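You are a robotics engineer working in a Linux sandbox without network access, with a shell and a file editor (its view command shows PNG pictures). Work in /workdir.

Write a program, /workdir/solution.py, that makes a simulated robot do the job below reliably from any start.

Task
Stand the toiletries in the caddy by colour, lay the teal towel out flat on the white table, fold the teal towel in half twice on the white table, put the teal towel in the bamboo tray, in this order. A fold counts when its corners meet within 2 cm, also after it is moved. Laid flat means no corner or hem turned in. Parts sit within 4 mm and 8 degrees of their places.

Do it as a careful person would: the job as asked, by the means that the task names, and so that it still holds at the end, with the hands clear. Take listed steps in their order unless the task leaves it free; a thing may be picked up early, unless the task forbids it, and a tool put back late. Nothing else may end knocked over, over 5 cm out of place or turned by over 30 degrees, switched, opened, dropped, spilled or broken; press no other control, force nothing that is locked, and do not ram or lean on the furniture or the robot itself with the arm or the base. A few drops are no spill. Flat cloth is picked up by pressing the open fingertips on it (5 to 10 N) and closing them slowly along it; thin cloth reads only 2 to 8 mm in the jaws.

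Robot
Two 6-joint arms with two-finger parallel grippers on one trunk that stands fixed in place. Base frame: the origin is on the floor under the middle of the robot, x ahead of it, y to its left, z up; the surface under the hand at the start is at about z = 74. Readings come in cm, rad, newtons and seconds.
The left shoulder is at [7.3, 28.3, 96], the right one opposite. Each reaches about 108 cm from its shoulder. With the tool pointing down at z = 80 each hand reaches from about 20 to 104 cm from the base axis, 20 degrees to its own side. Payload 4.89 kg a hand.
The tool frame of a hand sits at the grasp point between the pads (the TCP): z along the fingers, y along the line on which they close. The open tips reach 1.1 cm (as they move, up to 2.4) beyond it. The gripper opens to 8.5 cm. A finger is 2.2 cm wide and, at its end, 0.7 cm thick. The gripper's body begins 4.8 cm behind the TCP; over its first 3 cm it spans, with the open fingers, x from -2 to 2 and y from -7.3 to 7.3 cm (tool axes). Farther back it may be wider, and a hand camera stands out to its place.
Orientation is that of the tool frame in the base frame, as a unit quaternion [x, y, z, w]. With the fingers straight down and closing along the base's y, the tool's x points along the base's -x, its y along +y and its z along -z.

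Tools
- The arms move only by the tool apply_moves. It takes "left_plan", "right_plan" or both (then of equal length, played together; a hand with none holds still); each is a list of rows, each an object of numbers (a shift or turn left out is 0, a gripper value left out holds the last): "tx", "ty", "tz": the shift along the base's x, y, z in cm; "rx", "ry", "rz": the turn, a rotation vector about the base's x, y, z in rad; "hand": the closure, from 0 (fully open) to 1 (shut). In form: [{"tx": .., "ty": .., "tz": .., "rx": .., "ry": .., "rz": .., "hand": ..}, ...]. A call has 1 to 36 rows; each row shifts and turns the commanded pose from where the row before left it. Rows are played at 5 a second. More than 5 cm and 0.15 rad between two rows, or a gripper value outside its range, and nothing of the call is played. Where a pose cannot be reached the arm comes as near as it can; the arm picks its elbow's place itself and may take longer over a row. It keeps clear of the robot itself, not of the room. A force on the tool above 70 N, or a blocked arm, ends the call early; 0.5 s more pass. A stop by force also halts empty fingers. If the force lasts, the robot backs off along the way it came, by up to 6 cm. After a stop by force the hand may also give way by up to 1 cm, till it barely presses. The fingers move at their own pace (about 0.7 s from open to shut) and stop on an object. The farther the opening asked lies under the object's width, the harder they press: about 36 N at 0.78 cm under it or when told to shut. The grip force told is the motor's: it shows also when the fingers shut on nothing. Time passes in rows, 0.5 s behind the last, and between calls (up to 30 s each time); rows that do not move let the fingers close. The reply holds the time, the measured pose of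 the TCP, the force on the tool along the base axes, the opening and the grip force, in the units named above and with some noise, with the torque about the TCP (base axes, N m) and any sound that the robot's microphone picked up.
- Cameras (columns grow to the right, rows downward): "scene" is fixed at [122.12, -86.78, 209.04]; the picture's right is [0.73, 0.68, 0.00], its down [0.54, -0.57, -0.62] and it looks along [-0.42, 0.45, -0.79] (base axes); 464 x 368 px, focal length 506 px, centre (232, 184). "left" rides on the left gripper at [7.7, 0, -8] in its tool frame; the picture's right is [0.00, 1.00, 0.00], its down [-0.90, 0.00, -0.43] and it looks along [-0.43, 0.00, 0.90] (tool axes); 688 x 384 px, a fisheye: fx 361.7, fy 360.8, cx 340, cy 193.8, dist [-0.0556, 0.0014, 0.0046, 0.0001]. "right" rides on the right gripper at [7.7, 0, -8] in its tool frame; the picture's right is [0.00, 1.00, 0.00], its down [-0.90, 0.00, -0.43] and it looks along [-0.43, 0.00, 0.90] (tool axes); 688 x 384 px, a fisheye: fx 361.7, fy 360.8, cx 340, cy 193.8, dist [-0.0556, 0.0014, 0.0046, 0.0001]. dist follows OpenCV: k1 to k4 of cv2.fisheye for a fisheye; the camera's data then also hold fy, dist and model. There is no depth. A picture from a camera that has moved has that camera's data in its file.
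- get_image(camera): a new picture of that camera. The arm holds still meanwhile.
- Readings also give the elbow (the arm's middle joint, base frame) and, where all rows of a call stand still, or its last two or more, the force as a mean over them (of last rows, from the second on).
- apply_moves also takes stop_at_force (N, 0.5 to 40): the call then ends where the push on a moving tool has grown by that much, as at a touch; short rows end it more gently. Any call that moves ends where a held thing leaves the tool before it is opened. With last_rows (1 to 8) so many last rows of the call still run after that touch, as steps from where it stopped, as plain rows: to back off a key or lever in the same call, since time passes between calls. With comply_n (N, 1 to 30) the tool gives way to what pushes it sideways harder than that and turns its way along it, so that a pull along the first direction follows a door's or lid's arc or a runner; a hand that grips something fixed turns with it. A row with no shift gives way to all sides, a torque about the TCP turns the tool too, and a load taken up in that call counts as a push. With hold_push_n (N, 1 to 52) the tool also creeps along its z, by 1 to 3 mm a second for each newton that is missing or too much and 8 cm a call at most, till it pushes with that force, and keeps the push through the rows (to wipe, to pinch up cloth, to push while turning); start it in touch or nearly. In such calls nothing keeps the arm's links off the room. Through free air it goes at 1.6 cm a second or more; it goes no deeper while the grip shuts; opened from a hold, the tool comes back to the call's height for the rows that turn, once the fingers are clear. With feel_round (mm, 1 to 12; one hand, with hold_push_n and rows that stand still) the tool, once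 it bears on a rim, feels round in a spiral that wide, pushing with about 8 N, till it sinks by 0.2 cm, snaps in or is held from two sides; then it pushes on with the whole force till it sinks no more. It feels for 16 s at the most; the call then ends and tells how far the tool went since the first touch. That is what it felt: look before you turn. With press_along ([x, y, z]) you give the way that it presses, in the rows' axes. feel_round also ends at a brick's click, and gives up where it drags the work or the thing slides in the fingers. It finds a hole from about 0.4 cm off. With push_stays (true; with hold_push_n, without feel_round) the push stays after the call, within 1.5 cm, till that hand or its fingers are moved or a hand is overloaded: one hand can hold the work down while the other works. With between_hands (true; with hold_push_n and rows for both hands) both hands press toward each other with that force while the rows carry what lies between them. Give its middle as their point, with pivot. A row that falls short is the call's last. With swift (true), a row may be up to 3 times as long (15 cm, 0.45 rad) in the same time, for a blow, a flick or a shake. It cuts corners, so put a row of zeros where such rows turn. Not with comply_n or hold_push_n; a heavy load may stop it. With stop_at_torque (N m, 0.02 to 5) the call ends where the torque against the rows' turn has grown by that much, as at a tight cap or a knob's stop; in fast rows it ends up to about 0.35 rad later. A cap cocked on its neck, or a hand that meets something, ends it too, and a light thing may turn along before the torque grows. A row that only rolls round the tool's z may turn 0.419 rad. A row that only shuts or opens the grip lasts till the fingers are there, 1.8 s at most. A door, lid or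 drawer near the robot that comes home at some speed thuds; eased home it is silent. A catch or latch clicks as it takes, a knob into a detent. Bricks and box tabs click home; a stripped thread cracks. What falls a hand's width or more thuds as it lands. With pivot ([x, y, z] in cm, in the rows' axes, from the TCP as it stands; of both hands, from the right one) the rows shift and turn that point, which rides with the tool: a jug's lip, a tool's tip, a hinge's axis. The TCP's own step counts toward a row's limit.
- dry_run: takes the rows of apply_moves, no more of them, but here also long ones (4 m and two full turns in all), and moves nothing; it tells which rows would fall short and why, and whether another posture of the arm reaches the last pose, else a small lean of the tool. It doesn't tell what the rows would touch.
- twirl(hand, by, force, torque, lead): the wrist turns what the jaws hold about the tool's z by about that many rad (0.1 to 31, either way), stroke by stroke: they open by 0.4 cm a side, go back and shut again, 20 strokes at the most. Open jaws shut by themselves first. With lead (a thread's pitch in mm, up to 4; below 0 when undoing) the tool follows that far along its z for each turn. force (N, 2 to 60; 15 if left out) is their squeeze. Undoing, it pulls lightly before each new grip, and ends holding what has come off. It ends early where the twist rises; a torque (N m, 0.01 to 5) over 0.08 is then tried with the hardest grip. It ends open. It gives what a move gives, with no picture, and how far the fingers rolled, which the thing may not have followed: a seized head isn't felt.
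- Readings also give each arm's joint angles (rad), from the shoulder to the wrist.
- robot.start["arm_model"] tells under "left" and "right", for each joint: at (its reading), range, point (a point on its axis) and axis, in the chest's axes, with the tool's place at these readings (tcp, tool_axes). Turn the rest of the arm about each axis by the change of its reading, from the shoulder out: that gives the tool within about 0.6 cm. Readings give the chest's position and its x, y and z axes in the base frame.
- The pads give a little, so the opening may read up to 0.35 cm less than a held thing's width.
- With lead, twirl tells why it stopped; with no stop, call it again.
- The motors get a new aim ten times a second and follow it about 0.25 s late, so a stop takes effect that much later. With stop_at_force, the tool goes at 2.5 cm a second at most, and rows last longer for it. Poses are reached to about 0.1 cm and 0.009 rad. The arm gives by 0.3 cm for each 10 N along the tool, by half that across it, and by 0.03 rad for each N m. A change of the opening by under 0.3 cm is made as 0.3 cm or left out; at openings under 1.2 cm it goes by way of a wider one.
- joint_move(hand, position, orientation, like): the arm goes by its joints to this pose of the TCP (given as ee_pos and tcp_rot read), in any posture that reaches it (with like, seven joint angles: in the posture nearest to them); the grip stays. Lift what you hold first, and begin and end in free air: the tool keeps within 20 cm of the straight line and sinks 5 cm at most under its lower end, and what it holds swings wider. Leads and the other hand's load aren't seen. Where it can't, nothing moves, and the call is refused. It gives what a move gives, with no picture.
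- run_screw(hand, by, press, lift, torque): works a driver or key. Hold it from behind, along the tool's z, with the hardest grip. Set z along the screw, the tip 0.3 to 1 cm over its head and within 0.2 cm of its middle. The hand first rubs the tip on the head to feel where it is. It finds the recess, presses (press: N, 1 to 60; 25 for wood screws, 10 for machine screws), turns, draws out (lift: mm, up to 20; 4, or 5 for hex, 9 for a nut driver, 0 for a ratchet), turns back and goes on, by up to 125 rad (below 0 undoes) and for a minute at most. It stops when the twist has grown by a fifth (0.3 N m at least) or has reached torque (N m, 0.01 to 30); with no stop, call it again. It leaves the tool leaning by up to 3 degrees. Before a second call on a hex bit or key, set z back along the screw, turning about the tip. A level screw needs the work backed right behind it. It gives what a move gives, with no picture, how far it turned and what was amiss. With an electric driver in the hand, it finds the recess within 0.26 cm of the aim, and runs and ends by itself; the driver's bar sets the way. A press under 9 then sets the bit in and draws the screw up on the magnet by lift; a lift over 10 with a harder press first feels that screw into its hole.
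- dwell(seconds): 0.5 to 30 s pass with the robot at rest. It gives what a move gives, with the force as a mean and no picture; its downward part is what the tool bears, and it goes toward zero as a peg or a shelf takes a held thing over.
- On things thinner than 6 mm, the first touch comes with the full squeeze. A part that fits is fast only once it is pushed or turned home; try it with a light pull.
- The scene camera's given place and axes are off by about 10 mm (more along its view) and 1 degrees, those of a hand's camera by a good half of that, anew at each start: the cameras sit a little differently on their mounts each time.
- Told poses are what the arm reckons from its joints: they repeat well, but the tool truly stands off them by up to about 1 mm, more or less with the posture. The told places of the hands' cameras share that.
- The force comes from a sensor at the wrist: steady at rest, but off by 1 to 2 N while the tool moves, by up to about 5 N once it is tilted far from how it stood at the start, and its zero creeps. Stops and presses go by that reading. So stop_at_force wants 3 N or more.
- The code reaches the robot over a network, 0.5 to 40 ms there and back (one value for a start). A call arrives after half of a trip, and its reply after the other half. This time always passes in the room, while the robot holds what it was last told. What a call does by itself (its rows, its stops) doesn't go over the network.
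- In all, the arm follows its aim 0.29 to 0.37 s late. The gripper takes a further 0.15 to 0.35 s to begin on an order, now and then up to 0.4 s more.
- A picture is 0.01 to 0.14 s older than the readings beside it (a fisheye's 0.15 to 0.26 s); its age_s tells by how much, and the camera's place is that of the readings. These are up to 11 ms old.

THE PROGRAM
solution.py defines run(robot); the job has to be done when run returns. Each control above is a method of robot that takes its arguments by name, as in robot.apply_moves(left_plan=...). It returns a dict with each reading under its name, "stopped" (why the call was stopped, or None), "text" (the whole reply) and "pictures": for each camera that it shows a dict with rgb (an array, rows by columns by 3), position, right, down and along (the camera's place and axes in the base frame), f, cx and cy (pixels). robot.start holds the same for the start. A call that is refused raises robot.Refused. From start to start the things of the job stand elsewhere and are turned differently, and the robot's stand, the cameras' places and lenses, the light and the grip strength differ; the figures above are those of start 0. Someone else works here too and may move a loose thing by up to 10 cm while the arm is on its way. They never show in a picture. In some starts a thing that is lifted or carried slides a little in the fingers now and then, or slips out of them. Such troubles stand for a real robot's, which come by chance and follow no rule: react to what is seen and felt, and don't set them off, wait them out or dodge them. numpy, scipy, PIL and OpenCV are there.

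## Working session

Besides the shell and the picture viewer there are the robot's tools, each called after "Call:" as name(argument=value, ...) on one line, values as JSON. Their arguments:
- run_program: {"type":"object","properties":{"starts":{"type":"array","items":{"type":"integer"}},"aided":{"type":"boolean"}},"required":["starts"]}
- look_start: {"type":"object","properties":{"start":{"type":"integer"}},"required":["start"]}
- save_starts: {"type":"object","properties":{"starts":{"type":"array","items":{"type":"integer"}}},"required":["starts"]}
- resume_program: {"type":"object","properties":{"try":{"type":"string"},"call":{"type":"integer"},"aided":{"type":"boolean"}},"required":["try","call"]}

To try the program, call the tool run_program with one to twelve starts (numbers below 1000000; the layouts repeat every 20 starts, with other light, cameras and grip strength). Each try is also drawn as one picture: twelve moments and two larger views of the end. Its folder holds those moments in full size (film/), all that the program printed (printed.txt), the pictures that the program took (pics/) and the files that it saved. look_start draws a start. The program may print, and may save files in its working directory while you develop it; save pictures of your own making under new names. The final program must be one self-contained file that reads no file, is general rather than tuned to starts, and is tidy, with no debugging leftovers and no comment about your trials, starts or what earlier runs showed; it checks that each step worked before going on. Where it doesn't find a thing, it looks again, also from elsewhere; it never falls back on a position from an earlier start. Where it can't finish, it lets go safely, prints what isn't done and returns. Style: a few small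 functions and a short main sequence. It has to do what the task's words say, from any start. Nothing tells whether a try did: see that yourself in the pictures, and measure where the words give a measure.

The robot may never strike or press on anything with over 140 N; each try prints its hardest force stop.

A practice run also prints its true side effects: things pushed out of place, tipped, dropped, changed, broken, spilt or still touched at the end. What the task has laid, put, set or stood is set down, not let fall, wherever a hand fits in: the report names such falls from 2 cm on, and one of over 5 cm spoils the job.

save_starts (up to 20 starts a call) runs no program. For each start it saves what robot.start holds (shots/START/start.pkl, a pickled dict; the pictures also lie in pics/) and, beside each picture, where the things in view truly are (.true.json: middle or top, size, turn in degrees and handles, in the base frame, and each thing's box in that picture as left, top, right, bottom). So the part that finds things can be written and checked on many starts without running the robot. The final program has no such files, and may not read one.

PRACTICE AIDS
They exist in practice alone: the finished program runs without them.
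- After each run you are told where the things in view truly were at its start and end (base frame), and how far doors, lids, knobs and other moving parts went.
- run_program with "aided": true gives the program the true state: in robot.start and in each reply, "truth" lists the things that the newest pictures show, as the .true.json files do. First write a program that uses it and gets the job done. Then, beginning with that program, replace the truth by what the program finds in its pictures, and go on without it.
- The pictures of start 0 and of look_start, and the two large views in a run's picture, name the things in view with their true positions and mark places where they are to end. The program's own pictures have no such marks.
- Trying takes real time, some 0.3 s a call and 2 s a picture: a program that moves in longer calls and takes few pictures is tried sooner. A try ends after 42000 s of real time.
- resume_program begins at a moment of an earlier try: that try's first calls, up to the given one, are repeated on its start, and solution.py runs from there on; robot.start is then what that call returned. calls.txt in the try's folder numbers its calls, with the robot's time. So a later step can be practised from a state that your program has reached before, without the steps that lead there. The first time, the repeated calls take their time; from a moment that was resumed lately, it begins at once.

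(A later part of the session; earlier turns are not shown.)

```bash
cd /workdir; cat src/a_core.py src/b_move.py
```

```text
"""Stand the toiletries in the caddy, spread the towel, fold it twice and put it in the tray.

Lengths are in cm and angles in rad, in the base frame. A hand's pose is (x, y, z, yaw, pitch, roll):
the point between the shut fingertips, the turn about the vertical, the lean about the line on which
the fingers close, and the slope of that line. The hand's camera is on the side opposite to the yaw's
direction. A positive pitch swings the fingertips toward that side, a positive roll to the yaw's left.
"""
import contextlib
import itertools

import cv2
import numpy as np
from scipy import ndimage, optimize
from scipy.spatial.transform import Rotation

LEFT, RIGHT = "left", "right"
BOTH = (LEFT, RIGHT)
SIDE = {LEFT: 1, RIGHT: -1}
TIP = 2.4            # the shut fingertips, beyond the TCP
OPEN = 8.5
LOOK_DOWN = 0.44     # the pitch at which a hand's camera looks straight down
TABLE_Z = 74.0
CRUISE_Z = 91.0      # fingertips at this height pass over all that stands on the table
WALL_GAP = 6.5       # how far the arms may reach past the table's left edge, toward the wall
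UP = np.array([0.0, 0.0, 1.0])


class Trouble(Exception):
    """A step that could not be done."""


# ---------------------------------------------------------------- geometry

def unit(angle):
    return np.stack([np.cos(angle), np.sin(angle)], -1)


def heading(v):
    v = np.asarray(v)
    return np.arctan2(v[..., 1], v[..., 0])


def wrap(angle, period=2 * np.pi):
    return (angle + period / 2) % period - period / 2


def norm(v):
    return np.linalg.norm(v, axis=-1)


def lifted(xy, z):
    """Points of the plane, put at height z."""
    xy = np.asarray(xy, float)
    return np.concatenate([xy, np.broadcast_to(np.asarray(z, float)[..., None], xy.shape[:-1] + (1,))], -1)


def turned(xy, angle):
    c, s = np.cos(angle), np.sin(angle)
    return np.asarray(xy, float) @ np.array([[c, s], [-s, c]])


def grid(low, high, cell):
    lines = (np.arange(*line) for line in zip(low, high, np.broadcast_to(cell, 2)))
    return np.stack(np.meshgrid(*lines, indexing="ij"), -1)


def tool_axes(pose):
    """The tool's x, y and z axes as the columns of a matrix, for one pose or many."""
    pose = np.asarray(pose, float)
    yaw, pitch, roll = pose[..., 3], pose[..., 4:5], pose[..., 5:6]
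    back, left = lifted(-unit(yaw), 0), lifted(unit(yaw + np.pi / 2), 0)
    down, closing = np.sin(roll) * left - np.cos(roll) * UP, np.cos(roll) * left + np.sin(roll) * UP
    return np.stack([np.cos(pitch) * back - np.sin(pitch) * down, closing, np.sin(pitch) * back + np.cos(pitch) * down], -1)


def posed(xy, z=0.0, yaw=0.0, pitch=0.0, roll=0.0):
    """One pose or many, or a change of pose, from its parts."""
    return np.stack(np.broadcast_arrays(*np.moveaxis(np.asarray(xy, float), -1, 0), z, yaw, pitch, roll), -1)


def raised(pose, by):
    return pose + posed([0, 0], by)


def at_height(pose, z):
    pose = np.array(pose, float)
    pose[..., 2] = z
    return pose


def sampled(ways, step, turn=0.13):
    """Cut the hands' lines of poses into equally many steps, none longer than step and turn."""
    ways = np.array(ways, float)
    parts = [ways[:, :1]]
    for a, b in zip(ways.swapaxes(0, 1), ways.swapaxes(0, 1)[1:]):
        count = max(norm((b - a)[:, :3]).max() / step, norm((b - a)[:, 3:]).max() / turn)
        parts.append(np.linspace(a, b, int(np.ceil(count)) + 1, axis=1)[:, 1:])
    return np.concatenate(parts, 1)


# ---------------------------------------------------------------- the robot's shape

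def hand_balls(width):
    """Balls (x, y, z, radius; tool axes, from the shut fingertips) that fill the hand."""
    half, back = width / 2, 1.3 * (width / OPEN) ** 2.5
    finger = [(x, half + 0.35, -back - z, 0.45) for x in (-0.7, 0.7) for z in (0.45, 1.6, 2.8)]
    finger += [(0, half + 0.9, -back - 4.2, 1.3), (0, half + 2.0, -back - 5.4, 1.4),
               (0, 0.3 * width + 3.2, -7.8, 1.9), (0, 0.2 * width + 3.6, -10.0, 1.9)]
    body = [(0, 0, -9.2, 2.0), (0, 0, -12.5, 3.9), (0, 0, -16.5, 4.0), (-4.5, 0, -12.3, 2.5), (8.2, 0, -11.6, 2.2)]
    return np.array(finger + [(x, -y, z, r) for x, y, z, r in finger] + body)


def arm_shape(hand, poses, width):
    """For each pose: the balls of hand and forearm, those of upper arm and base, and the reach to spare."""
    poses = np.atleast_2d(np.asarray(poses, float))
    axes, side, upper, fore = tool_axes(poses), SIDE[hand], 42.5, 39.2
    base, z = np.array([6.0, 42.0 * side, 96.0]), axes[:, :, 2]
    wrist = poses[:, :3] - 26.6 * z
    swing = heading(wrist - base) + side * np.arcsin(np.minimum(13.4 / norm((wrist - base)[:, :2]), 1))
    ahead, across = lifted(unit(swing), 0), lifted(unit(swing + np.pi / 2), 0)
    link = np.cross(z, across)
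    link /= norm(link)[:, None] + 1e-9
    knuckle = wrist - 10 * link
    out, rise = ((knuckle - base) * ahead).sum(1), knuckle[:, 2] - base[2]
    span = np.hypot(out, rise)
    slope = np.arctan2(rise, out) + np.arccos(np.clip((upper ** 2 + span ** 2 - fore ** 2) / (2 * upper * span), -1, 1))
    elbow = base + upper * (np.cos(slope)[:, None] * ahead + np.sin(slope)[:, None] * UP)
    twist = np.arctan2((np.cross(-link, axes[:, :, 0]) * -z).sum(1), (-link * axes[:, :, 0]).sum(1))
    twist = poses[:, 3] - swing + wrap(twist - poses[:, 3] + swing)
    spare = np.min([upper + fore - 1.5 - span, span - 14, out - 6, 20 * (2.9 - np.abs(twist)),
                    20 * (0.9 - np.abs((z * across).sum(1)))], 0)
    inward = -side * across
    end = knuckle - 12.7 * inward
    own = hand_balls(width)
    moving = [(wrist + 6 * z, 4.0), (wrist, 4.4), (wrist - 2 * z, 4.4), (wrist - 5 * link, 4.0), (knuckle, 4.4),
              (knuckle - 2 * link, 4.4), (end + 6 * inward, 4.0), (end - 1.2 * inward, 4.6)]
    moving += [(end + share * (elbow + 0.7 * inward - end), 4.6) for share in (0.18, 0.36, 0.54, 0.72)]
    fixed = [(base + 13.8 * inward + share * (elbow - base), radius)
             for share, radius in ((0, 7.3), (0.2, 5.6), (0.4, 5.4), (0.6, 5.4), (0.8, 5.6), (1, 7.3))]
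    fixed += [(elbow + 0.7 * inward, 6.2), (base + 0 * elbow, 7.3), (base - 10 * UP + 0 * elbow, 7.6)]
    moving, fixed = (np.stack([lifted(p, r) for p, r in balls], 1) for balls in (moving, fixed))
    placed = lifted(poses[:, None, :3] + np.einsum("nij,kj->nki", axes, own[:, :3]), own[:, 3])
    return np.concatenate([placed, moving], 1), fixed, spare


def ball_gap(a, b):
    """The least gap between two sets of balls, for each pose."""
    gaps = norm(a[:, :, None, :3] - b[:, None, :, :3]) - a[:, :, None, 3] - b[:, None, :, 3]
    return gaps.min((1, 2))


def arms_gap(left, right, width=OPEN):
    """The gap between the two arms, for each pair of poses."""
    a, b = (np.concatenate(arm_shape(hand, poses, width)[:2], 1) for hand, poses in zip(BOTH, (left, right)))
    coarse = a[0, :, 3] > 1
    return ball_gap(a[:, coarse], b[:, coarse])


class Room:
    """The table with the wall and fence beside it, and what stands on it as posts: x, y, radius, top."""

    def __init__(self):
        self.low, self.high = np.array([20.0, -70.0]), np.array([90.0, 49.0])
        self.posts, self.items = {}, {}
        self.caddy = self.tray = None

    def post_gap(self, balls, but=()):
        gaps = np.full(balls.shape[:2], 10.0)
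        for posts in (p for name, p in self.posts.items() if name not in but and len(p)):
            reach = np.ptp(posts[:, :2], axis=0) / 2 + posts[:, 2].max() + 10
            near = (np.abs(balls[..., :2] - posts[:, :2].mean(0)) < reach).all(-1)
            near &= balls[..., 2] - balls[..., 3] < posts[:, 3].max() + 5
            aside = norm(balls[near][:, None, :2] - posts[:, :2]) - posts[:, 2]
            above = balls[near][:, None, 2] - posts[:, 3]
            gap = np.hypot(np.maximum(aside, 0), np.maximum(above, 0)) + np.minimum(np.maximum(aside, above), 0)
            gaps[near] = np.minimum(gaps[near], gap.min(1) - balls[near][:, 3])
        return gaps.min(1)

    def free_gap(self, xy):
        """How far these points of the table are from its edges and from all that stands on it."""
        cells = grid(self.low - 1, self.high + 1.1, 1.0)
        posts = np.vstack(list(self.posts.values()))
        gaps = np.minimum((norm(cells[..., None, :] - posts[:, :2]) - posts[:, 2]).min(-1),
                          np.minimum(cells - self.low, self.high - cells).min(-1))
        return ndimage.map_coordinates(gaps, np.moveaxis(xy - cells[0, 0], -1, 0), order=1, mode="nearest")

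    def clearance(self, hand, poses, width=OPEN, but=()):
        """For each pose, how far the arm stays from touching anything or running out of reach."""
        moving, fixed, spare = arm_shape(hand, poses, width)
        every = np.concatenate([moving, fixed], 1)
        x, y, z, r = np.moveaxis(every, -1, 0)
        beam = np.hypot(np.maximum(x - 17, 0), np.maximum(z - 80, 0)) - r
        mast = np.hypot(x - 3, y) - 4 - r
        coarse = moving[:, moving[0, :, 3] > 1]
        gaps = [spare, self.post_gap(moving[:, :-4], but), ball_gap(coarse[:, :-6], fixed) + 1,
                (self.high[1] + WALL_GAP - y - r).min(1), (self.high[0] - 1 - x - r).min(1),
                beam[:, :-2].min(1), mast.min(1), (coarse[..., 2] - coarse[..., 3]).min(1) - TABLE_Z]
        return np.min(gaps, 0)


# ---------------------------------------------------------------- moving the arms

def closure(width):
    return float(np.clip(1 - width / OPEN, 0, 1))


class Arms:
    """Moves the hands between poses, clear of the room, and takes their pictures."""

    def __init__(self, robot, room):
        self.robot, self.room = robot, room
        self.pose, self.mount = ({hand: np.zeros(6) for hand in BOTH} for _ in range(2))
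        self.aim = {}
        self.note(robot.start, BOTH)

    def note(self, reply, hands):
        """Take the hands' poses from a reply; their aim lies deeper by what the arm gives."""
        self.reply = reply
        for hand in hands:
            tcp, axes = np.array(reply[hand + "_ee_pos"]), Rotation.from_quat(reply[hand + "_tcp_rot"]).as_matrix()
            yaw = self.pose[hand][3] + wrap(heading(axes[:, 1]) - np.pi / 2 - self.pose[hand][3])
            self.pose[hand] = np.r_[tcp + TIP * axes[:, 2], yaw, np.arctan2(axes[2, 0], -axes[2, 2]), np.arcsin(axes[2, 1])]
            if hand in self.aim and np.abs(self.aim[hand][1] - axes).max() < 0.02:
                axes = self.aim[hand][1]
            push = self.force(hand)[2]
            self.aim[hand] = tcp - 0.03 * push * (push > 3) * UP, axes

    def force(self, hand):
        return np.array(self.reply[hand + "_force"])

    def width(self, hand):
        return self.reply[hand + "_gripper_width"]

    def rows(self, hand, path):
        rows, (tcp, axes) = [], self.aim[hand]
        for pose in path:
            new_axes = tool_axes(pose)
            new_tcp = pose[:3] - TIP * new_axes[:, 2]
            change = np.r_[new_tcp - tcp, Rotation.from_matrix(new_axes @ axes.T).as_rotvec()]
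            rows.append(dict(zip(("tx", "ty", "tz", "rx", "ry", "rz"), change.tolist())))
            tcp, axes = new_tcp, new_axes
        return rows, (tcp, axes)

    def move(self, ways, step=4.2, width=None, persist=True, **options):
        """Take each hand along its line of poses, both in step. Returns why that ended early, if it did.

        With persist, the hands go on even if what they hold slips out.
        """
        hands = list(ways)
        paths = sampled([np.vstack([self.pose[hand], ways[hand]]) for hand in hands], step)[:, 1:]
        while paths.size:
            plans, count = {}, min(paths.shape[1], 36)
            for hand, path in zip(hands, paths[:, :count]):
                plans[hand + "_plan"], self.aim[hand] = self.rows(hand, path)
                self.pose[hand] = path[-1]
                if width is not None:
                    plans[hand + "_plan"][0]["hand"] = closure(width)
            self.note(self.robot.apply_moves(**plans, **options), hands)
            now, stopped = np.array([self.pose[hand] for hand in hands])[:, None], self.reply["stopped"]
            apart = norm((paths[:, :count] - now) * [1, 1, 1, 10, 10, 10]).max(0)
            if stopped and persist and "left the tool" in stopped:
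                count = apart.argmin()
            elif stopped or apart[-1] > 2.5:
                return stopped or "the arm fell short"
            paths = paths[:, count:]
            if paths.size:
                paths = sampled(np.concatenate([now, paths], 1), step * 1.01)[:, 1:]
        return None

    def grip(self, hands, widths, slide=(0, 0), **options):
        """Step the fingers through these openings, one to a row, sliding by so much for each cm they part."""
        shifts = np.outer(np.diff(widths, prepend=widths[0]), slide).tolist()
        rows = [{"hand": closure(width), "tx": x, "ty": y} for width, (x, y) in zip(widths, shifts)]
        self.note(self.robot.apply_moves(**{hand + "_plan": rows for hand in hands}, **options), hands)

    def clearance(self, ways, width=OPEN, others=None, ends=0):
        """The least gap on the ways of one hand or both: to each other and, but for so many legs at the ends, to the room."""
        both = {**(others or self.pose), **dict(zip(ways, sampled(list(ways.values()), 4.0, 0.25)))}
        paths = sampled([way[ends:len(way) - ends] for way in ways.values()], 4.0, 0.25)
        paths = paths[:, min(ends, paths.shape[1] - 1):]
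        return min(arms_gap(both[LEFT], both[RIGHT], width).min() - 0.5,
                   *(self.room.clearance(hand, path, width).min() for hand, path in zip(ways, paths)))

    def reaches(self, ways):
        """Whether the robot itself finds that it can follow these ways."""
        paths = sampled([np.vstack([self.pose[hand], way]) for hand, way in ways.items()], 15, 0.8)[:, 1:37]
        plans = {hand + "_plan": self.rows(hand, path)[0] for hand, path in zip(ways, paths)}
        with contextlib.suppress(self.robot.Refused):
            text = self.robot.dry_run(**plans)["text"]  #D
            if "fall short" in text: log("   dry", round(self.clearance(ways, 3, ends=1), 1), text[:200])  #D
            return "fall short" not in text  #D
            return "fall short" not in self.robot.dry_run(**plans)["text"]
        return False

    def routes(self, goals, floor):
        """Ways to the goals, up to floor, over and down: the straight one, then ever wider detours.

        Where both hands go, one may wait for the other, or get out from under it before it rises.
        """
        chance = np.random.default_rng(0)
        for detour in np.linspace(0, 1, 250) ** 0.3:
            ways = {}
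            for hand, goal in goals.items():
                first, last = (at_height(pose, max(pose[2], floor)) for pose in (self.pose[hand], goal))
                if len(goals) > 1 and detour * chance.random() > 0.4:
                    first = self.pose[hand]
                via = first + np.clip(np.c_[[1, 2]] / 3 + detour * chance.normal(0, 0.5), 0, 1) * (last - first)
                hub = chance.normal([50, 24 * SIDE[hand], first[2]], 10)
                via[:, :3] += detour * chance.random() * (hub - via[:, :3])
                via[:, 2] = np.maximum(via[:, 2], min(first[2], last[2]))
                ways[hand] = np.vstack([self.pose[hand], first, via, last, goal])
            yield ways

    def part(self, width):
        """Shift both hands a little, level, to where the arms have more room."""
        steps = np.r_[7 * unit(np.arange(8) * np.pi / 4), [[0, 0]]]
        options = [{hand: self.pose[hand] + posed([0.3 * step, step]) for hand, step in zip(BOTH, pair)}
                   for pair in itertools.product(steps, repeat=2)]
        options.sort(key=lambda ways: -self.clearance(ways, width))
        if ways := next(filter(self.reaches, options[:6]), None):
            self.move(ways, step=2.0)

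    def travel(self, goals, floor=CRUISE_Z, width=None, step=4.2):
        """Take hands to their goals by the first way that is well clear, or else by the clearest."""
        shape = max(width or 0, *(self.width(hand) for hand in goals))
        if len(goals) > 1 and arms_gap(self.pose[LEFT], self.pose[RIGHT], shape)[0] < 1.5:
            self.part(shape)
        straight, narrow = next(self.routes(goals, floor)), []
        at_start, at_goal = (self.clearance({hand: straight[hand][part] for hand in goals}, shape, ends=1) - 0.2
                             for part in ([0, 1, 1], [-2, -2, -1]))
        for ways in self.routes(goals, floor):
            gap = self.clearance(ways, shape, ends=1)
            if gap > min(max(at_start, 0.3), max(at_goal, -1), 2) and self.reaches(ways):
                break
            narrow += [(-gap, ways)] if gap > -0.5 else []
        else:
            ways = next((ways for _, ways in sorted(narrow, key=lambda way: way[0])[:4] if self.reaches(ways)), None)
        stopped = self.move(ways, step, width) if ways else "there is no clear way for the hands"
        if stopped:
            raise Trouble(stopped)

    def look(self, camera, wait=0.6):
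        """A picture, taken once the arms have come to rest."""
        self.reply = self.robot.dwell(seconds=wait)
        picture = self.robot.get_image(camera=camera)["pictures"][camera]
        return View(picture, self.mount.get(camera))

    def inspect(self, hand, point, distance, yaw=0.0, pitch=LOOK_DOWN, floor=CRUISE_Z - 4):
        """A picture of this point, from the clear pose that is most like the one asked for."""
        changes = sorted(itertools.product(np.arange(-3, 3.1, 0.25), (0, -0.2, 0.2, -0.4, 0.4, -0.6), (0, 4, 8)),
                         key=lambda change: np.abs(change) @ [1, 3, 0.15])
        poses = np.array([view_pose(point, distance + more, yaw + turn, pitch + lean) for turn, lean, more in changes])
        clear = (self.room.clearance(hand, poses) > 1.5) & (poses[:, 2] > floor)
        clear &= arms_gap(*(poses if h == hand else self.pose[h] for h in BOTH)) > 4
        for pose in poses[clear][:20:4]:
            with contextlib.suppress(Trouble):
                self.travel({hand: pose}, floor)
                break
        return self.look(hand)


def view_pose(point, distance, yaw, pitch=LOOK_DOWN):
    """The pose from which a hand's camera has this point a little above the middle of its picture."""
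    axes = tool_axes(posed([0, 0], 0, yaw, pitch))
    camera = point - distance * axes @ [-0.33, 0, 0.944]
    return np.r_[camera - axes @ [7.7, 0, -8 - TIP], yaw, pitch, 0]
```

```bash
cd /workdir; cat src/c_view.py src/d_find.py
```

```text
# ---------------------------------------------------------------- pictures

COLOURS = {  # hue in degrees, its spread, and the saturation at a thing's outline
    "teal": (181, 22, 0.25), "orange": (19, 6.5, 0.42), "purple": (276, 24, 0.24), "yellow": (46, 8.5, 0.36),
    "pink": (340, 20, 0.20), "wood": (29.3, 5, 0.40), "bamboo": (36, 8, 0.20), "blue": (222, 12, 0.5),
}


def ramp(value, middle, width):
    return np.clip((value - middle) / width + 0.5, 0, 1)


class View:
    """A picture, with its colours balanced on the white table and its camera's mount corrected."""

    def __init__(self, picture, mount=None):
        self.picture = picture
        rgb = cv2.GaussianBlur(picture["rgb"].astype(np.float32), (0, 0), 0.7)
        some = rgb[::4, ::4].reshape(-1, 3)
        grey = some[(np.ptp(some, axis=1) < 0.25 * some.max(1)) & (some.max(1) > 60)]
        white = np.median(grey[grey.sum(1) >= np.median(grey.sum(1))], 0) if len(grey) > 200 else np.float32(150)
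        self.rgb = rgb / white
        self.hue, self.saturation, self.value = cv2.split(cv2.cvtColor(self.rgb, cv2.COLOR_RGB2HSV))
        self.clear = self.past_fingers() if "dist" in picture else np.ones_like(self.value)
        self.remount(np.zeros(6) if mount is None else mount)

    def past_fingers(self):
        """1 where the picture shows the room, 0 on the hand's own fingers and the lens's dark rim."""
        dark = (self.value < 0.24) & (self.saturation * self.value < 0.07)
        dark[:215, 45:-45] = False
        dark = cv2.morphologyEx(dark.astype(np.uint8), cv2.MORPH_OPEN, np.ones((3, 3)))
        labels = cv2.connectedComponents(dark)[1]
        own = np.isin(labels, labels[[0, -1]]) & (dark > 0)
        grey = (self.saturation < 0.2) & (self.value < 0.62)
        own |= grey & (cv2.morphologyEx(own.astype(np.uint8), cv2.MORPH_CLOSE, np.ones((1, 25))) > 0)
        return 1 - cv2.dilate(own.astype(np.float32), np.ones((5, 5)))

    def remount(self, mount):
        """Shift and turn the camera from its told place by mount, given in its own axes."""
        u, _, v = np.linalg.svd([self.picture[name] for name in ("right", "down", "along")])
        self.position = self.picture["position"] + mount[:3] @ u @ v
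        self.axes = Rotation.from_rotvec(mount[3:]).as_matrix() @ u @ v

    def bend(self, angle):
        k, a2 = self.picture["dist"], angle * angle
        return 1 + a2 * (k[0] + a2 * (k[1] + a2 * (k[2] + a2 * k[3])))

    def project(self, points):
        p, c = self.picture, (np.asarray(points, float) - self.position) @ self.axes.T
        if "dist" in p:
            aside = np.hypot(c[..., 0], c[..., 1]) + 1e-9
            angle = np.minimum(np.arctan2(aside, c[..., 2]), 1.5)
            scale = angle * self.bend(angle) / aside
        else:
            scale = 1 / np.maximum(c[..., 2], 1)
        return c[..., :2] * scale[..., None] * [p["f"], p.get("fy", p["f"])] + [p["cx"], p["cy"]]

    def on_plane(self, pixels, z):
        """Where the rays of these pixels meet the level plane at height z."""
        p = self.picture
        c = (np.asarray(pixels, float) - [p["cx"], p["cy"]]) / [p["f"], p.get("fy", p["f"])]
        if "dist" in p:
            angle = aside = norm(c) + 1e-9
            for _ in range(6):
                angle = aside / self.bend(angle)
            rays = lifted(c * (np.sin(angle) / aside)[..., None], np.cos(angle)) @ self.axes
        else:
            rays = lifted(c, 1) @ self.axes
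        return self.position + rays * ((z - self.position[2]) / np.minimum(rays[..., 2], -1e-3))[..., None]

    def colour(self, name):
        """How surely each pixel has this colour, from 0 to 1."""
        hue, spread, saturation = COLOURS[name]
        return (ramp(-np.abs(wrap(self.hue - hue, 360)), -spread, spread / 2) * ramp(self.value, 0.09, 0.06)
                * ramp(self.saturation, saturation, saturation))

    def tint(self, name):
        """How much of this colour each pixel holds; unlike colour(), it blends evenly across an edge."""
        return self.saturation * self.value * np.cos(np.radians(self.hue - COLOURS[name][0]))

    def sample(self, image, points):
        """The image's values at a two-dimensional array of points of the room; 0 outside the picture."""
        return pick(image, self.project(points))


def pick(image, pixels):
    pixels = pixels.astype(np.float32)
    return cv2.remap(image.astype(np.float32), pixels[..., 0], pixels[..., 1], cv2.INTER_LINEAR)


def evidence(views, name, points):
    """From -1 to 1 for each point: whether the views that see it find this colour there."""
    votes = sum(view.sample((2 * view.colour(name) - 1) * view.clear, points) for view in views)
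    return votes / np.maximum(sum(view.sample(view.clear, points) for view in views), 1)


def match_edges(view, name, pixels, outward, reach):
    """Where, within reach of these pixels, this colour ends toward outward; and for which that is clear."""
    offsets = np.arange(-reach - 2, reach + 2.1, 0.5)
    lines = pixels[:, None] + offsets[:, None] * outward[:, None]
    inside = np.max([pick(view.colour(name), lines - back * outward[:, None]) for back in (3, 6)], 0) > 0.5
    fall = -ndimage.gaussian_filter1d(pick(view.tint(name), lines), 2, axis=1, order=1)
    rows, peak = np.arange(len(pixels)), (fall * inside)[:, 4:-4].argmax(1) + 4
    a, b, c = (fall[rows, peak + k] for k in (-1, 0, 1))
    found = pixels + outward * (offsets[peak] + 0.25 * (a - c) / np.minimum(a - 2 * b + c, -1e-6))[:, None]
    free = pick(view.clear, found[:, None] + np.array([-3.0, 3.0])[:, None] * outward[:, None]).min(1) > 0.99
    return found, (b > 0.005) & (b >= np.maximum(a, c)) & inside[rows, peak] & free


def fit(misses, start, first, spread, scale, rounds=5):
    """Least squares on misses in pixels that discounts those beyond scale and keeps within about spread of first."""
    x = np.array(start, float)
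    for _ in range(rounds):
        miss = misses(x)
        slopes = np.stack([misses(x + 0.01 * step) - miss for step in np.diag(spread)], 1) / 0.01
        weighted = slopes.T / (1 + (miss / scale) ** 2) / 4
        x -= spread * np.linalg.solve(weighted @ slopes + np.eye(len(x)), weighted @ miss + (x - first) / spread)
    return x


def on_table(room, xy, margin=0.0):
    return ((xy[..., :2] > room.low + margin) & (xy[..., :2] < room.high - margin)).all(-1)


def in_box(xy, frame, size):
    """Which points lie in the rectangle of this size whose middle and direction are frame."""
    return (np.abs(turned(xy[..., :2] - frame[:2], -frame[2])) < np.asarray(size)[:2] / 2).all(-1)


def box_posts(frame, size, top, radius):
    """Posts that fill a box on the table."""
    along, across = (np.linspace(radius - s / 2, s / 2 - radius, int(s / radius)) for s in size[:2])
    xy = frame[:2] + turned(list(itertools.product(along, across)), frame[2])
    return lifted(lifted(xy, radius * 1.15), top)


def find_shape(room, views, name, z, pattern, angles, cell=0.4, reach=20):
    """Middle and direction at which a coloured shape, given as pattern(xy) from -1 to 1, fits best."""
    points = grid(room.low - reach, room.high + reach, cell)
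    seen = evidence(views, name, lifted(points, z)) * on_table(room, points, -1)
    local, best = grid([-reach] * 2, [reach + cell / 2] * 2, cell), (0, np.zeros(3))
    for angle in angles:
        shape = pattern(turned(local, -angle)).astype(np.float32)
        scores = cv2.matchTemplate(seen.astype(np.float32), shape, cv2.TM_CCORR) / np.abs(shape).sum()
        index = np.unravel_index(scores.argmax(), scores.shape)
        if scores[index] > best[0]:
            best = scores[index], np.r_[room.low + cell * np.array(index), angle]
    return best


# ---------------------------------------------------------------- the table and the tray

TABLE_SIZE = np.array([68.0, 118.0])
TRAY_SIZE, TRAY_FLOOR, TRAY_RIM = (29.0, 22.0), TABLE_Z + 0.5, TABLE_Z + 2.4


def find_table(room, views, cell=0.5):
    """Set the table's place from the four straight edges where white ends."""
    low, (depth, length) = np.array([10.0, -90.0]), (TABLE_SIZE / cell).astype(int)
    points = lifted(grid(low, [125, 90], cell), TABLE_Z)
    steps = counts = 0
    for view in views:
        seen = cv2.erode(view.sample(view.clear, points), np.ones((7, 7))) > 0.99
        white = ndimage.gaussian_filter(view.sample(view.rgb.min(2), points), 1)
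        steps, counts = steps + np.clip(np.gradient(white), -0.03, 0.03) * seen, counts + seen
    ahead, aside = (ndimage.gaussian_filter(step / np.maximum(counts, 1), 1.5) for step in steps)
    ahead, aside = (ahead[:-depth] - ahead[depth:]).cumsum(1), (aside[:, :-length] - aside[:, length:]).cumsum(0)
    scores = ahead[:, length:] - ahead[:, :-length] + aside[depth:] - aside[:-depth]
    room.low = low + cell * np.array(np.unravel_index(scores.argmax(), scores.shape))
    room.high = room.low + TABLE_SIZE


def find_tray(room, views):
    """The tray's middle and direction, or None."""
    def pattern(xy):
        inside, near = (in_box(xy, np.zeros(3), np.add(TRAY_SIZE, by)) for by in (0, 5))
        return 2.0 * inside - near - 0.8 * in_box(xy, np.zeros(3), np.subtract(TRAY_SIZE, 6))

    score, frame = find_shape(room, views, "bamboo", TRAY_RIM, pattern, np.radians(np.arange(-90, 90, 3)), reach=22)
    if score < 0.4:
        return None
    room.posts["tray"] = tray_posts(frame)
    return frame


def tray_posts(frame):
    """Thin posts along the tray's rim, and low ones that mark its floor as taken."""
    ends = np.array([[1, 1], [-1, 1], [-1, -1], [1, -1]]) * np.subtract(TRAY_SIZE, 0.8) / 2
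    rim = frame[:2] + turned(np.linspace(ends, np.roll(ends, 1, 0), 18, endpoint=False).reshape(-1, 2), frame[2])
    return np.vstack([lifted(lifted(rim, 0.7), TRAY_RIM), box_posts(frame, TRAY_SIZE, TABLE_Z - 2, 3.0)])


def find_vase(room, views):
    points = grid(room.low, room.high, 0.5)
    blue = ndimage.gaussian_filter(evidence(views, "blue", lifted(points, TABLE_Z + 6)) + 1, 6) / 2
    if blue.max() > 0.4:
        room.posts["vase"] = np.array([[*points[np.unravel_index(blue.argmax(), blue.shape)], 7.0, TABLE_Z + 15.5]])


# ---------------------------------------------------------------- finding the caddy

CADDY_SIZE, CADDY_TOP, CADDY_FLOOR = (25.6, 7.2), TABLE_Z + 3.6, TABLE_Z + 0.8
SOAP = "pink"
SIZES = {SOAP: (2.2, 4.8, 6.6), "yellow": (2.8, 2.8, 8.4), "purple": (3.0, 3.0, 8.8),
         "orange": (3.2, 3.2, 9.2), "teal": (3.6, 3.6, 10.0)}
PLACES = {SOAP: 10.0, "yellow": 5.0, "purple": 0.0, "orange": -5.0, "teal": -10.0}  # along the caddy
HOLES = [(PLACES[name], size[0] + 0.2) for name, size in SIZES.items() if name != SOAP]
SLOT = (2.4, 5.0)


def caddy_pattern(xy):
    holes = in_box(xy, np.array([PLACES[SOAP], 0, 0]), SLOT)
    for place, width in HOLES:
        holes |= norm(xy - [place, 0]) < width / 2
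    return 2.0 * (in_box(xy, np.zeros(3), CADDY_SIZE) & ~holes) - in_box(xy, np.zeros(3), np.add(CADDY_SIZE, 2))


def caddy_edges():
    """Points on the edges of the caddy's top, in its own axes, and the directions that lead off the wood."""
    ring = unit(np.arange(24) * np.pi / 12)
    edges = [np.c_[[place, 0] + ring * width / 2, -ring] for place, width in HOLES]
    for middle, size, sense in (((0, 0), CADDY_SIZE, 1), ((PLACES[SOAP], 0), SLOT, -1)):
        for normal in unit(np.arange(4) * np.pi / 2).round():
            length = np.abs(normal[::-1]) @ size
            along = np.linspace(0.4 - length / 2, length / 2 - 0.4, int(2 * length ** 0.8))[:, None] * normal[::-1]
            edges.append(np.c_[middle + normal * size / 2 + along, np.tile(sense * normal, (len(along), 1))])
    return np.split(np.vstack(edges), 2, axis=1)


def on_caddy(frame, xy, z=CADDY_TOP):
    return lifted(frame[:2] + turned(xy, frame[2]), z)


def match_caddy(view, frame, reach):
    """The caddy's edge points that the view shows, the pixels where they are, and the edges' normals there."""
    points, normals = caddy_edges()
    pixels, off, along = (view.project(on_caddy(frame, points + 0.01 * step))
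                          for step in (0, normals, turned(normals, np.pi / 2)))
    outward = turned(along - pixels, np.pi / 2) / norm(along - pixels)[:, None]
    outward *= np.sign((outward * (off - pixels)).sum(1))[:, None]
    found, good = match_edges(view, "wood", pixels, outward, reach)
    return points[good], found[good], outward[good]


def fit_caddy(views, frame, mount=None, reaches=(10, 4, 2)):
    """Fit the caddy's place, and the camera's mount if one is given, to the edges in the views.

    Returns the place, the mount, and for each view the number of edge points that fit.
    """
    def misses(x):
        if mount is not None:
            for view in views:
                view.remount(x[3:])
        return [((view.project(on_caddy(x[:3], points)) - found) * outward).sum(1)
                for view, (points, found, outward) in zip(views, matches)]

    x = first = np.r_[frame, [] if mount is None else mount]
    spread = np.array([3, 3, 0.3, 0.5, 0.5, 0.5, 0.01, 0.01, 0.01])[:len(x)]
    for reach in reaches:
        matches = [match_caddy(view, x[:3], reach) for view in views]
        x = fit(lambda x: np.concatenate(misses(x)), x, first, spread, reach / 4)
    return x[:3], x[3:], [(np.abs(m) < 1.5).sum() for m in misses(x)]


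def find_caddy(room, views):
    """The caddy's middle and the direction of its slot, roughly, or None."""
    score, frame = find_shape(room, views, "wood", CADDY_TOP, caddy_pattern, np.radians(np.arange(0, 360, 4)), reach=16)
    return frame if score > 0.25 else None


# ---------------------------------------------------------------- finding the toiletries

class Item:
    """A toiletry, named by its colour, with the middle of its foot and its own axes as columns."""

    seated = False

    def __init__(self, name, foot, axes):
        self.name, self.foot, self.axes, self.size = name, np.asarray(foot, float), axes, np.array(SIZES[name])

    def at(self, points):
        return self.foot + np.asarray(points) @ self.axes.T

    def middle(self):
        return self.at([0, 0, self.size[2] / 2])

    def stands(self):
        return self.axes[2, 2] > 0.9

    def corners(self):
        """Points that span its coloured part, in its own axes."""
        width, _, height = self.size
        if self.name == SOAP:
            return np.array(list(itertools.product((-0.5, 0.5), (-0.5, 0.5), (0, 1)))) * self.size
        rings = ((width / 2, 0), (width / 2, 0.68 * height), (1.0, 0.82 * height))
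        return np.vstack([lifted(radius * unit(np.arange(32) * np.pi / 16), z) for radius, z in rings])

    def shifted(self, x):
        """The item moved over the table by x and y, and turned about its middle."""
        turn = Rotation.from_euler("z", x[2]).as_matrix()
        return Item(self.name, self.middle() + lifted(x[:2], 0) + turn @ (self.foot - self.middle()), turn @ self.axes)

    def posts(self):
        long = max((0, 1), key=lambda k: self.size[k]) if self.stands() else 2
        radius, top = self.size[0] / 2, self.at(self.corners())[:, 2].max()
        reach = max(self.size[long] / 2 - radius, 0) * self.axes[:2, long]
        xy = self.middle()[:2] + np.outer((-1, 0, 1), reach)
        if self.stands():
            return lifted(lifted(xy, radius * (1.3 if self.name == SOAP else 1)), self.at([0, 0, self.size[2]])[2])
        return lifted(lifted(xy, self.size[1] * 0.6), top)


def outline(view, item):
    """Points on the item's outline in the view: in its own axes, their pixels, and the outward normals."""
    corners = item.corners()
    seen = (item.at(corners) - view.position) @ view.axes.T
    hull = cv2.convexHull(np.float32(seen[:, :2] / np.maximum(seen[:, 2:], 1)), returnPoints=False)[:, 0]
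    ring = corners[np.r_[hull, hull[0]]]
    run = np.r_[0, norm(np.diff(view.project(item.at(ring)), axis=0)).cumsum()]
    points = np.stack([np.interp(np.linspace(0, run[-1], 90, endpoint=False), run, c) for c in ring.T], 1)
    pixels = view.project(item.at(points))
    outward = turned(np.roll(pixels, -1, 0) - np.roll(pixels, 1, 0), -np.pi / 2)
    return points, pixels, outward / (norm(outward)[:, None] + 1e-9)


def fit_item(views, item, reaches=(14, 8, 4, 2)):
    """Fit a resting item to its outlines. Returns it and how well it explains the views, from 0 to 1."""
    def misses(x):
        return np.concatenate([((view.project(item.shifted(x).at(points)) - found) * outward).sum(1)
                               for view, points, found, outward in matches])

    x, spread = np.zeros(3), np.array([3, 3, 0.5 if item.name == SOAP or not item.stands() else 0.001])
    for reach in reaches:
        matches, spill = [], []
        for view in views:
            points, pixels, outward = outline(view, item.shifted(x))
            found, good = match_edges(view, item.name, pixels, outward, reach)
            matches.append((view, points[good], found[good], outward[good]))
            spill.append(pick(view.colour(item.name), (pixels + 4 * outward)[None]))
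        x = fit(misses, x, 0, spread, reach / 3, 3)
    return item.shifted(x), (np.abs(misses(x)) < 1.6).sum() / np.size(spill) - np.mean(spill)


def resting_guesses(view, name, pixels):
    """The ways in which an item might stand or lie so as to show in these pixels."""
    width, depth, height = SIZES[name]
    xy = view.on_plane(pixels.mean(0), TABLE_Z + (0.5 if name == SOAP else 0.42) * height)[:2]
    for yaw in np.arange(6 if name == SOAP else 1) * np.pi / 6:
        yield Item(name, [*xy, TABLE_Z], Rotation.from_euler("z", yaw).as_matrix())
    for roll, thick in ((0, width), (np.pi / 2, depth))[:2 if name == SOAP else 1]:
        flat = view.on_plane(pixels, TABLE_Z + thick / 2)
        long = np.linalg.eigh(np.cov(flat[:, :2].T))[1][:, 1]
        vivid = np.cov(flat[:, :2] @ long, view.saturation[tuple(pixels[:, ::-1].astype(int).T)])[0, 1]
        for sense in (np.sign(vivid),) if name == SOAP else (1, -1):  # the soap is pale toward its foot
            axes = Rotation.from_euler("zyz", [roll, np.pi / 2, heading(sense * long)]).as_matrix()
            yield Item(name, flat.mean(0) - (0.5 if name == SOAP else 0.38) * height * axes[:, 2], axes)


def find_item(room, view, name):
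    """The toiletry of this colour on the table as the view shows it, or None, and how well it fits."""
    mask = (view.colour(name) * view.clear > 0.5).astype(np.uint8)
    mask = cv2.morphologyEx(cv2.morphologyEx(mask, cv2.MORPH_OPEN, np.ones((3, 3))), cv2.MORPH_CLOSE, np.ones((9, 9)))
    count, labels, stats, middles = cv2.connectedComponentsWithStats(mask)
    spots = view.on_plane(middles, TABLE_Z + 3)
    areas = stats[:, 4] * (norm(spots - view.position) / view.picture["f"]) ** 2
    likely = on_table(room, spots, -1) & (areas > 3) & (areas < 70) & ~in_box(spots, room.caddy, CADDY_SIZE)
    best = None, 0.3
    for label in [k for k in np.argsort(-areas) if k and likely[k]][:3]:
        for guess in resting_guesses(view, name, np.argwhere(labels == label)[:, ::-1].astype(float)):
            item, score = fit_item([view], guess)
            score -= 0.0 if item.stands() else 0.08
            if score > best[1] and not in_box(item.middle(), room.caddy, np.add(CADDY_SIZE, 1)):
                best = item, score
    return best
```

```bash
cd /workdir; cat src/e_items.py
```

```text
# ---------------------------------------------------------------- getting to know the room

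ASIDE = {LEFT: posed([48, 34], 114), RIGHT: posed([48, -42], 114)}
GRIP_HEIGHT = 4.2    # the fingertips, above a toiletry's foot
SQUEEZE = -0.6       # the least reckoned clearance with which the fingers still feel their way down


def survey(arms):
    """Find the table and what is on it, and learn how the hand cameras truly sit."""
    room = arms.room
    views = [View(arms.robot.start["pictures"][hand]) for hand in BOTH]
    for x, y, pitch in ((46, 23, 0.6), (58, 24, 0.3), (50, 16, 0.0), (42, 20, 0.3)):
        arms.move({hand: [posed([x, y * SIDE[hand]], 108, 0, pitch)] for hand in BOTH})
        views += [arms.look(hand) for hand in BOTH]
        find_table(room, views)
        find_vase(room, views)
        room.tray, room.caddy = find_tray(room, views), find_caddy(room, views[::2])
        if len(views) > 4 and room.tray is not None and room.caddy is not None:
            break
    else:
        raise Trouble("the tray or the caddy is not to be seen")
    calibrate(arms, RIGHT, ((45, 1.2, 0, 0), (30, 1.6, 0, 6), (32, 0, 0.44, -5), (35, -1.6, 0.7, 0)))
    arms.travel({RIGHT: ASIDE[RIGHT]})
    views = views[::2] + calibrate(arms, LEFT, ((38, 0, 0.44, 0), (25, 2.0, 0.44, 7), (25, 0, 0.2, -7),
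                                                (25, -0.8, 0, 7), (25, -2.0, 0.44, -7)))
    for view in views:
        view.remount(arms.mount[LEFT])
    for name in SIZES:
        remember(room, name, max((find_item(room, view, name) for view in views), key=lambda found: found[1])[0])
    cells = grid(room.low, room.high, 2.0)
    room.posts["towel"] = lifted(lifted(cells[evidence(views, "teal", lifted(cells, TABLE_Z + 1)) > 0], 1), TABLE_Z - 2)


def calibrate(arms, hand, stands):
    """Look at the caddy from these distances, yaws, pitches and offsets, and fit the camera's mount."""
    room = arms.room
    if hand == RIGHT:
        arms.travel({LEFT: posed([66, 28], 112)})
    for _ in range(3):
        views = [arms.inspect(hand, on_caddy(room.caddy, [0, 0]) + aside * lifted(unit(yaw + np.pi / 2), 0),
                              distance, yaw, pitch) for distance, yaw, pitch, aside in stands]
        frame = find_caddy(room, views[-2:])
        frame, mount, counts = fit_caddy(views, room.caddy if frame is None else frame, np.zeros(6), (20, 10, 4, 2))
        log("cal", hand, mount[:3], np.degrees(mount[3:]), counts, caddy_error(frame))  #D
        if max(counts) > 90:
            set_caddy(room, frame)
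        if sorted(counts)[1] > 90:
            arms.mount[hand] = mount
            return views
    raise Trouble(f"the {hand} camera does not get a good look at the caddy")


def set_caddy(room, frame):
    room.caddy = frame
    room.posts["caddy"] = box_posts(frame, CADDY_SIZE, CADDY_TOP, 1.8)
    for name, item in room.items.items():
        if item.seated:
            remember(room, name, seat(room, name))


def remember(room, name, item):
    room.items.pop(name, None) if item is None else room.items.update({name: item})
    room.posts[name] = np.zeros((0, 4)) if item is None else item.posts()


def seat(room, name):
    """The toiletry as it stands in its own place in the caddy."""
    item = Item(name, on_caddy(room.caddy, [PLACES[name], 0], CADDY_FLOOR),
                Rotation.from_euler("z", room.caddy[2]).as_matrix())
    item.seated = True
    return item


def track_caddy(arms, view):
    """Correct the caddy's place by this view, or look for it anew. Returns whether it was where expected."""
    room = arms.room
    frame, _, (count,) = fit_caddy([view], room.caddy, reaches=(6, 3, 2))
    log("   caddy", count, caddy_error(frame))  #D
    if count >= 40:
        set_caddy(room, frame)
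        return True
    for yaw in (0, 1.2, -1.2):
        view = arms.inspect(LEFT, on_caddy(room.caddy, [0, 0]), 40, yaw, 0.2, floor=CRUISE_Z + 3)
        frame = find_caddy(room, [view])
        if frame is not None:
            frame, _, (count,) = fit_caddy([view], frame)
            if count >= 50:
                there = norm(frame - room.caddy) < 0.5
                set_caddy(room, frame)
                return there
    raise Trouble("the caddy is not to be seen")


def locate(arms, name):
    """Find a toiletry on the table and fix its place from two sides: where it was last seen, else anywhere."""
    room = arms.room
    spots = [[x, y] for y in (0.8, 0.55, 0.25) for x in (0.25, 0.7)] * TABLE_SIZE + room.low
    stands = [(lifted(spot, TABLE_Z), 42, 0) for spot in spots]
    if name in room.items:
        stands = [(room.items[name].middle(), distance, yaw) for distance, yaw in ((23, 0.7), (38, -0.5))] + stands
    for point, distance, yaw in stands:
        views = [arms.inspect(LEFT, point, distance, yaw, -0.1)]
        item = find_item(room, views[0], name)[0]
        for turn in (-1.5, 1.5, -0.7):
            if item is None:
                break
            views.append(arms.inspect(LEFT, item.middle(), 22, yaw + turn, -0.1))
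            again = find_item(room, views[-1], name)[0]
            for guess in (again, item) if again else (item,):
                both, score = fit_item(views[-2:], guess, (6, 4, 2))
                log("   both", round(score, 2), both.stands(), item_error(both))  #D
                if score > 0.42 and (both.stands() or again and not (item.stands() or again.stands())):
                    remember(room, name, both)
                    return both
            item = again or item
    raise Trouble(f"the {name} toiletry is not to be seen")


# ---------------------------------------------------------------- standing the toiletries in the caddy

def way_down(arms, item, poses, widths):
    """For each pose that grips this item, the clearance on the way down to it with these openings."""
    but = (item.name, "caddy") if item.seated else (item.name,)
    return np.array([min(arms.room.clearance(LEFT, [raised(pose, up) for up in (0, 3, 7, 13)], width, but).min(), 1.6)
                     for pose, width in zip(poses, np.broadcast_to(widths, len(poses)))])


def upright_grips(item, pitch):
    """Poses that grip a standing item at this pitch, and the width that each holds."""
    step = np.pi / 2 if item.name == SOAP else np.pi / 12
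    yaws = np.arange(-np.pi, np.pi, step) + heading(item.axes[:, 0]) % step * (item.name == SOAP)
    across = np.abs(np.sin(yaws - heading(item.axes[:, 0]))) > 0.7
    return posed(item.foot[:2], item.foot[2] + GRIP_HEIGHT, yaws, pitch), np.where(across, item.size[0], item.size[1])


def plan_grip(arms, item, pitches=(0, 0.2, 0.4, -0.2, 0.6, -0.4)):
    """The best way to take a standing item and put it in its place: clearance, both poses and the width held."""
    best, goal = None, seat(arms.room, item.name)
    for pitch in pitches:
        (takes, widths), (puts, put_widths) = upright_grips(item, pitch), upright_grips(goal, pitch)
        take_gaps, put_gaps = way_down(arms, item, takes, widths + 2.2), way_down(arms, goal, puts, put_widths + 1.0)
        gaps = np.minimum.outer(take_gaps, put_gaps) - 9 * np.not_equal.outer(widths, put_widths)
        turns = np.abs(np.subtract.outer(takes[:, 3], puts[:, 3])) + np.abs(takes[:, 3:4]) + np.abs(puts[:, 3])
        scores = gaps + 0.2 * np.add.outer(take_gaps, put_gaps) - 0.8 * abs(pitch) - 0.04 * turns - 0.1 * put_widths
        i, j = np.unravel_index(scores.argmax(), scores.shape)
        if best is None or scores[i, j] > best[0]:
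            best = scores[i, j], gaps[i, j], takes[i], puts[j], widths[i]
    return best[1:]


def holds(arms, width):
    return abs(arms.width(LEFT) - width + 0.1) < 0.45


def let_go(arms, width):
    """Open a little, so that the item can right itself between the fingers, and rise."""
    arms.grip([LEFT], [width + 0.3] * 3 + [width + 1.0])
    arms.move({LEFT: [at_height(arms.pose[LEFT], max(CRUISE_Z, arms.pose[LEFT][2]))]}, step=2.0)


def take(arms, item, pose, width):
    """Grip the item, if a last look finds it still in its place. Returns whether it is held."""
    opening = min(width + 2.2, OPEN)
    arms.travel({LEFT: raised(pose, 9)}, width=opening)
    seen, score = fit_item([arms.look(LEFT)], item, (8, 4, 2))
    log("   over", round(score, 2), item_error(seen))  #D
    if score < 0.12 or norm(seen.middle() - item.middle()) > 0.7:
        return False
    if not arms.move({LEFT: [pose]}, step=1.5, stop_at_force=5):
        arms.grip([LEFT], np.linspace(width + 1.4, width - 0.8, 6))
        log("   grip", arms.width(LEFT), width)  #D
        if holds(arms, width):
            return True
    let_go(arms, opening - 1.0)
    return False


def set_down(arms, pose, width):
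    """Set the held item on the table by this pose, or else where the hand is, feeling for the table."""
    if holds(arms, width):
        with contextlib.suppress(Trouble):
            arms.travel({LEFT: raised(pose, 3)}, step=2.5)
    if holds(arms, width):
        arms.move({LEFT: [at_height(arms.pose[LEFT], min(pose[2], arms.pose[LEFT][2]) - 1)]}, step=0.2, stop_at_force=4)
    let_go(arms, width)


def rim_contact(arms):
    """Press the held item lightly on what stops it, and tell from the torque where on its foot that is."""
    loads = []
    for by in (-0.13, 0.55):
        arms.move({LEFT: [raised(arms.pose[LEFT], by)]})
        arms.reply = arms.robot.dwell(seconds=0.5)
        loads.append(np.r_[arms.force(LEFT), arms.reply["left_ft_torque"]])
    force, torque = np.split(loads[0] - loads[1], 2)
    foot = TIP * tool_axes(arms.pose[LEFT])[:, 2] - GRIP_HEIGHT * UP
    log("      load", force, torque)  #D
    return np.cross(UP, 100 * torque - np.cross(foot, force))[:2] / max(force[2], 1) * (force[2] > 1)


def ease_in(arms, name, pose, width):
    """Lower the item into its hole; where it meets the rim, lift it and shift away from there."""
    rim = pose[2] + CADDY_TOP - CADDY_FLOOR
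    pose, last = raised(pose, -0.5), np.zeros(2)
    for _ in range(14):
        arms.move({LEFT: [at_height(pose, arms.pose[LEFT][2])]})
        arms.move({LEFT: [pose]}, step=0.15, stop_at_force=4)
        log("   down", round(arms.pose[LEFT][2] - rim, 2), truth_offset(name))  #D
        if not holds(arms, width):
            return False
        if arms.pose[LEFT][2] < rim - 1.0:
            arms.grip([LEFT], [width - 0.8] * 3, hold_push_n=4, press_along=[0, 0, -1])
            return True
        contact = turned(rim_contact(arms), -arms.room.caddy[2]) / SIZES[name][:2]
        away = -contact / (norm(contact) + 1e-6)
        log("      away", away, contact)  #D
        pose[:2] += turned(away * (0.17 if away @ last > 0.7 else 0.1), arms.room.caddy[2])
        last = away
    arms.move({LEFT: [at_height(arms.pose[LEFT], CRUISE_Z)]}, step=2.0)
    return False


def square_up(arms, soap, width):
    """Close once on the two faces of the soap that are not this far apart: that sets it true to the hand."""
    poses, widths = map(np.concatenate, zip(*(upright_grips(soap, pitch) for pitch in (0, 0.3, -0.3))))
    gaps = way_down(arms, soap, poses, widths + 2.2) - 9 * (widths == width)
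    k = np.argmax(gaps - np.abs(poses[:, 3:5]) @ [0.04, 0.8])
    if gaps[k] > 0.3 and take(arms, soap, poses[k], widths[k]):
        let_go(arms, widths[k])


def line_up(arms, name, put, width):
    """Bring the held item down to just over its hole, looking at the caddy twice. Returns the pose that seats it."""
    room, yaw = arms.room, put[3] - arms.room.caddy[2]
    arms.travel({LEFT: at_height(put, CRUISE_Z)}, step=2.2)
    for above in (5.0, 1.3):
        if not (holds(arms, width) and track_caddy(arms, arms.look(LEFT))):
            raise Trouble("the toiletry has slipped or the caddy has moved")
        put = np.r_[seat(room, name).at([0, 0, GRIP_HEIGHT]), put[3] + wrap(room.caddy[2] + yaw - put[3]), put[4:]]
        arms.move({LEFT: [at_height(put, arms.pose[LEFT][2])]}, step=2.2)
        arms.move({LEFT: [at_height(put, CADDY_TOP + GRIP_HEIGHT + above)]}, step=1.0, stop_at_force=5)
    return put


def stow(arms, item):
    """Take a standing item to its place in the caddy, or else put it back. Returns whether it went home."""
    gap, pose, put, width = plan_grip(arms, item)
    log(item.name, item_error(item), "gap", round(gap, 2), pose, put, width)  #D
    if gap < SQUEEZE:
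        raise Trouble(f"there is no room to take the {item.name} toiletry")
    if item.name == SOAP:
        square_up(arms, item, width)
    if not take(arms, item, pose, width):
        return False
    with contextlib.suppress(Trouble):
        if ease_in(arms, item.name, line_up(arms, item.name, put, width), width):
            let_go(arms, width)
            return True
    set_down(arms, pose, width)
    return False


def plan_righting(arms, item, width, lean, sense):
    """Clearance and poses to take a lying item by a grip that leans toward its top and to set it on a free spot.

    From a good lean it is swung upright; else it is laid there so that it can be taken that way next.
    """
    room, point, upright = arms.room, item.at([0, 0, GRIP_HEIGHT - 0.8]), lean > 0.3
    pose = posed(point[:2], max(TABLE_Z + 0.5 + 0.8 * abs(lean), point[2] - 0.6),
                 heading(sense * item.axes[:, 2]), sense * lean)
    spots = grid([35, -10], [80, 40], 5).reshape(-1, 2)
    z, pitch = (TABLE_Z + GRIP_HEIGHT - 0.8, sense * (lean - np.pi / 2)) if upright else pose[[2, 4]]
    puts = posed(spots[np.argsort(-room.free_gap(spots))[:16], None], z, np.arange(-3, 3.1, 0.5), pitch).reshape(-1, 6)
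    then = raised(puts, 7) if upright else posed(puts[:, :2], z + 0.7, puts[:, 3], sense * 0.8)
    gaps = np.min([room.clearance(LEFT, poses, width + 1, [item.name]) for poses in (puts, raised(puts, 14), then)], 0)
    k = np.argmax(np.minimum(gaps, 3) + 0.3 * np.minimum(room.free_gap(puts[:, :2]), 10)
                  - 0.05 * norm(puts[:, :2] - [55, 15]) - 0.1 * abs(puts[:, 3] - pose[3]))
    return min(way_down(arms, item, [pose], width + 2.2)[0], gaps[k]), upright, pose, puts[k]


def stand_up(arms, item):
    """Set a lying item on its foot, or at least move it to where that can be done."""
    width = item.size[1 if abs(item.axes[2, 0]) > 0.7 else 0]
    plans = [plan_righting(arms, item, width, lean, sense) for lean in (0.8, 0.6, 0.4, 0, -0.3, -0.6) for sense in (1, -1)]
    gap, upright, pose, put = max(plans, key=lambda plan: min(plan[0], 1.2) + 0.8 * plan[1])
    log(item.name, "lies", item_error(item), "gap", round(gap, 2), pose, put)  #D
    if gap < SQUEEZE:
        raise Trouble(f"there is no room to take the {item.name} toiletry")
    if take(arms, item, pose, width):
        set_down(arms, put, width)
        remember(arms.room, item.name, Item(item.name, lifted(put[:2], TABLE_Z), np.eye(3)))


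def is_seated(arms, name):
    """Whether the item's colour shows where it would stand in the caddy, from one side or the other."""
    for turn in (np.pi / 2, -np.pi / 2, np.pi / 2):
        view = arms.inspect(LEFT, seat(arms.room, name).middle(), 24, wrap(arms.room.caddy[2] + turn), 0.0)
        if track_caddy(arms, view):
            item = seat(arms.room, name)
            facing = item.size[0] / 2 * unit(heading(view.position - item.foot))
            body = item.foot + np.linspace([[0, 0, 0.6], [*facing, 3.2]], [[0, 0, 3], [*facing, 0.68 * item.size[2]]], 9)
            seen = fit_item([view], item, (4, 2))[0]
            log("   seated", evidence([view], name, body).T.ravel().round(1), seen.foot - item.foot, truth_offset(name))  #D
            if (evidence([view], name, body) > 0.3).sum() >= 4 and norm(seen.foot - item.foot) < 0.6:
                return True
    return False


def stand_toiletries(arms):
    """Put each toiletry in its place, those that are easy to get at first, and try again where it fails."""
    room, tries = arms.room, dict.fromkeys(SIZES, 0)

    def ease(name):
        item = room.items.get(name)
        return (min(plan_grip(arms, item)[0], 1.0) if item and item.stands() else 0) - 0.3 * tries[name]

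    while left := [name for name in SIZES if name not in room.items or not room.items[name].seated]:
        name = max(left, key=ease)
        tries[name] += 1
        if tries[name] > 12:
            raise Trouble(f"the {name} toiletry would not go into the caddy")
        try:
            item = locate(arms, name)
            if not item.stands():
                stand_up(arms, item)
            elif stow(arms, item):
                remember(room, name, seat(room, name))
        except Trouble as trouble:
            log("TROUBLE", trouble)  #D
            tries[name] += 3
            if is_seated(arms, name):
                remember(room, name, seat(room, name))
        if name in room.items and room.items[name].seated and not is_seated(arms, name):
            remember(room, name, None)
    room.posts.pop("towel", None)
```

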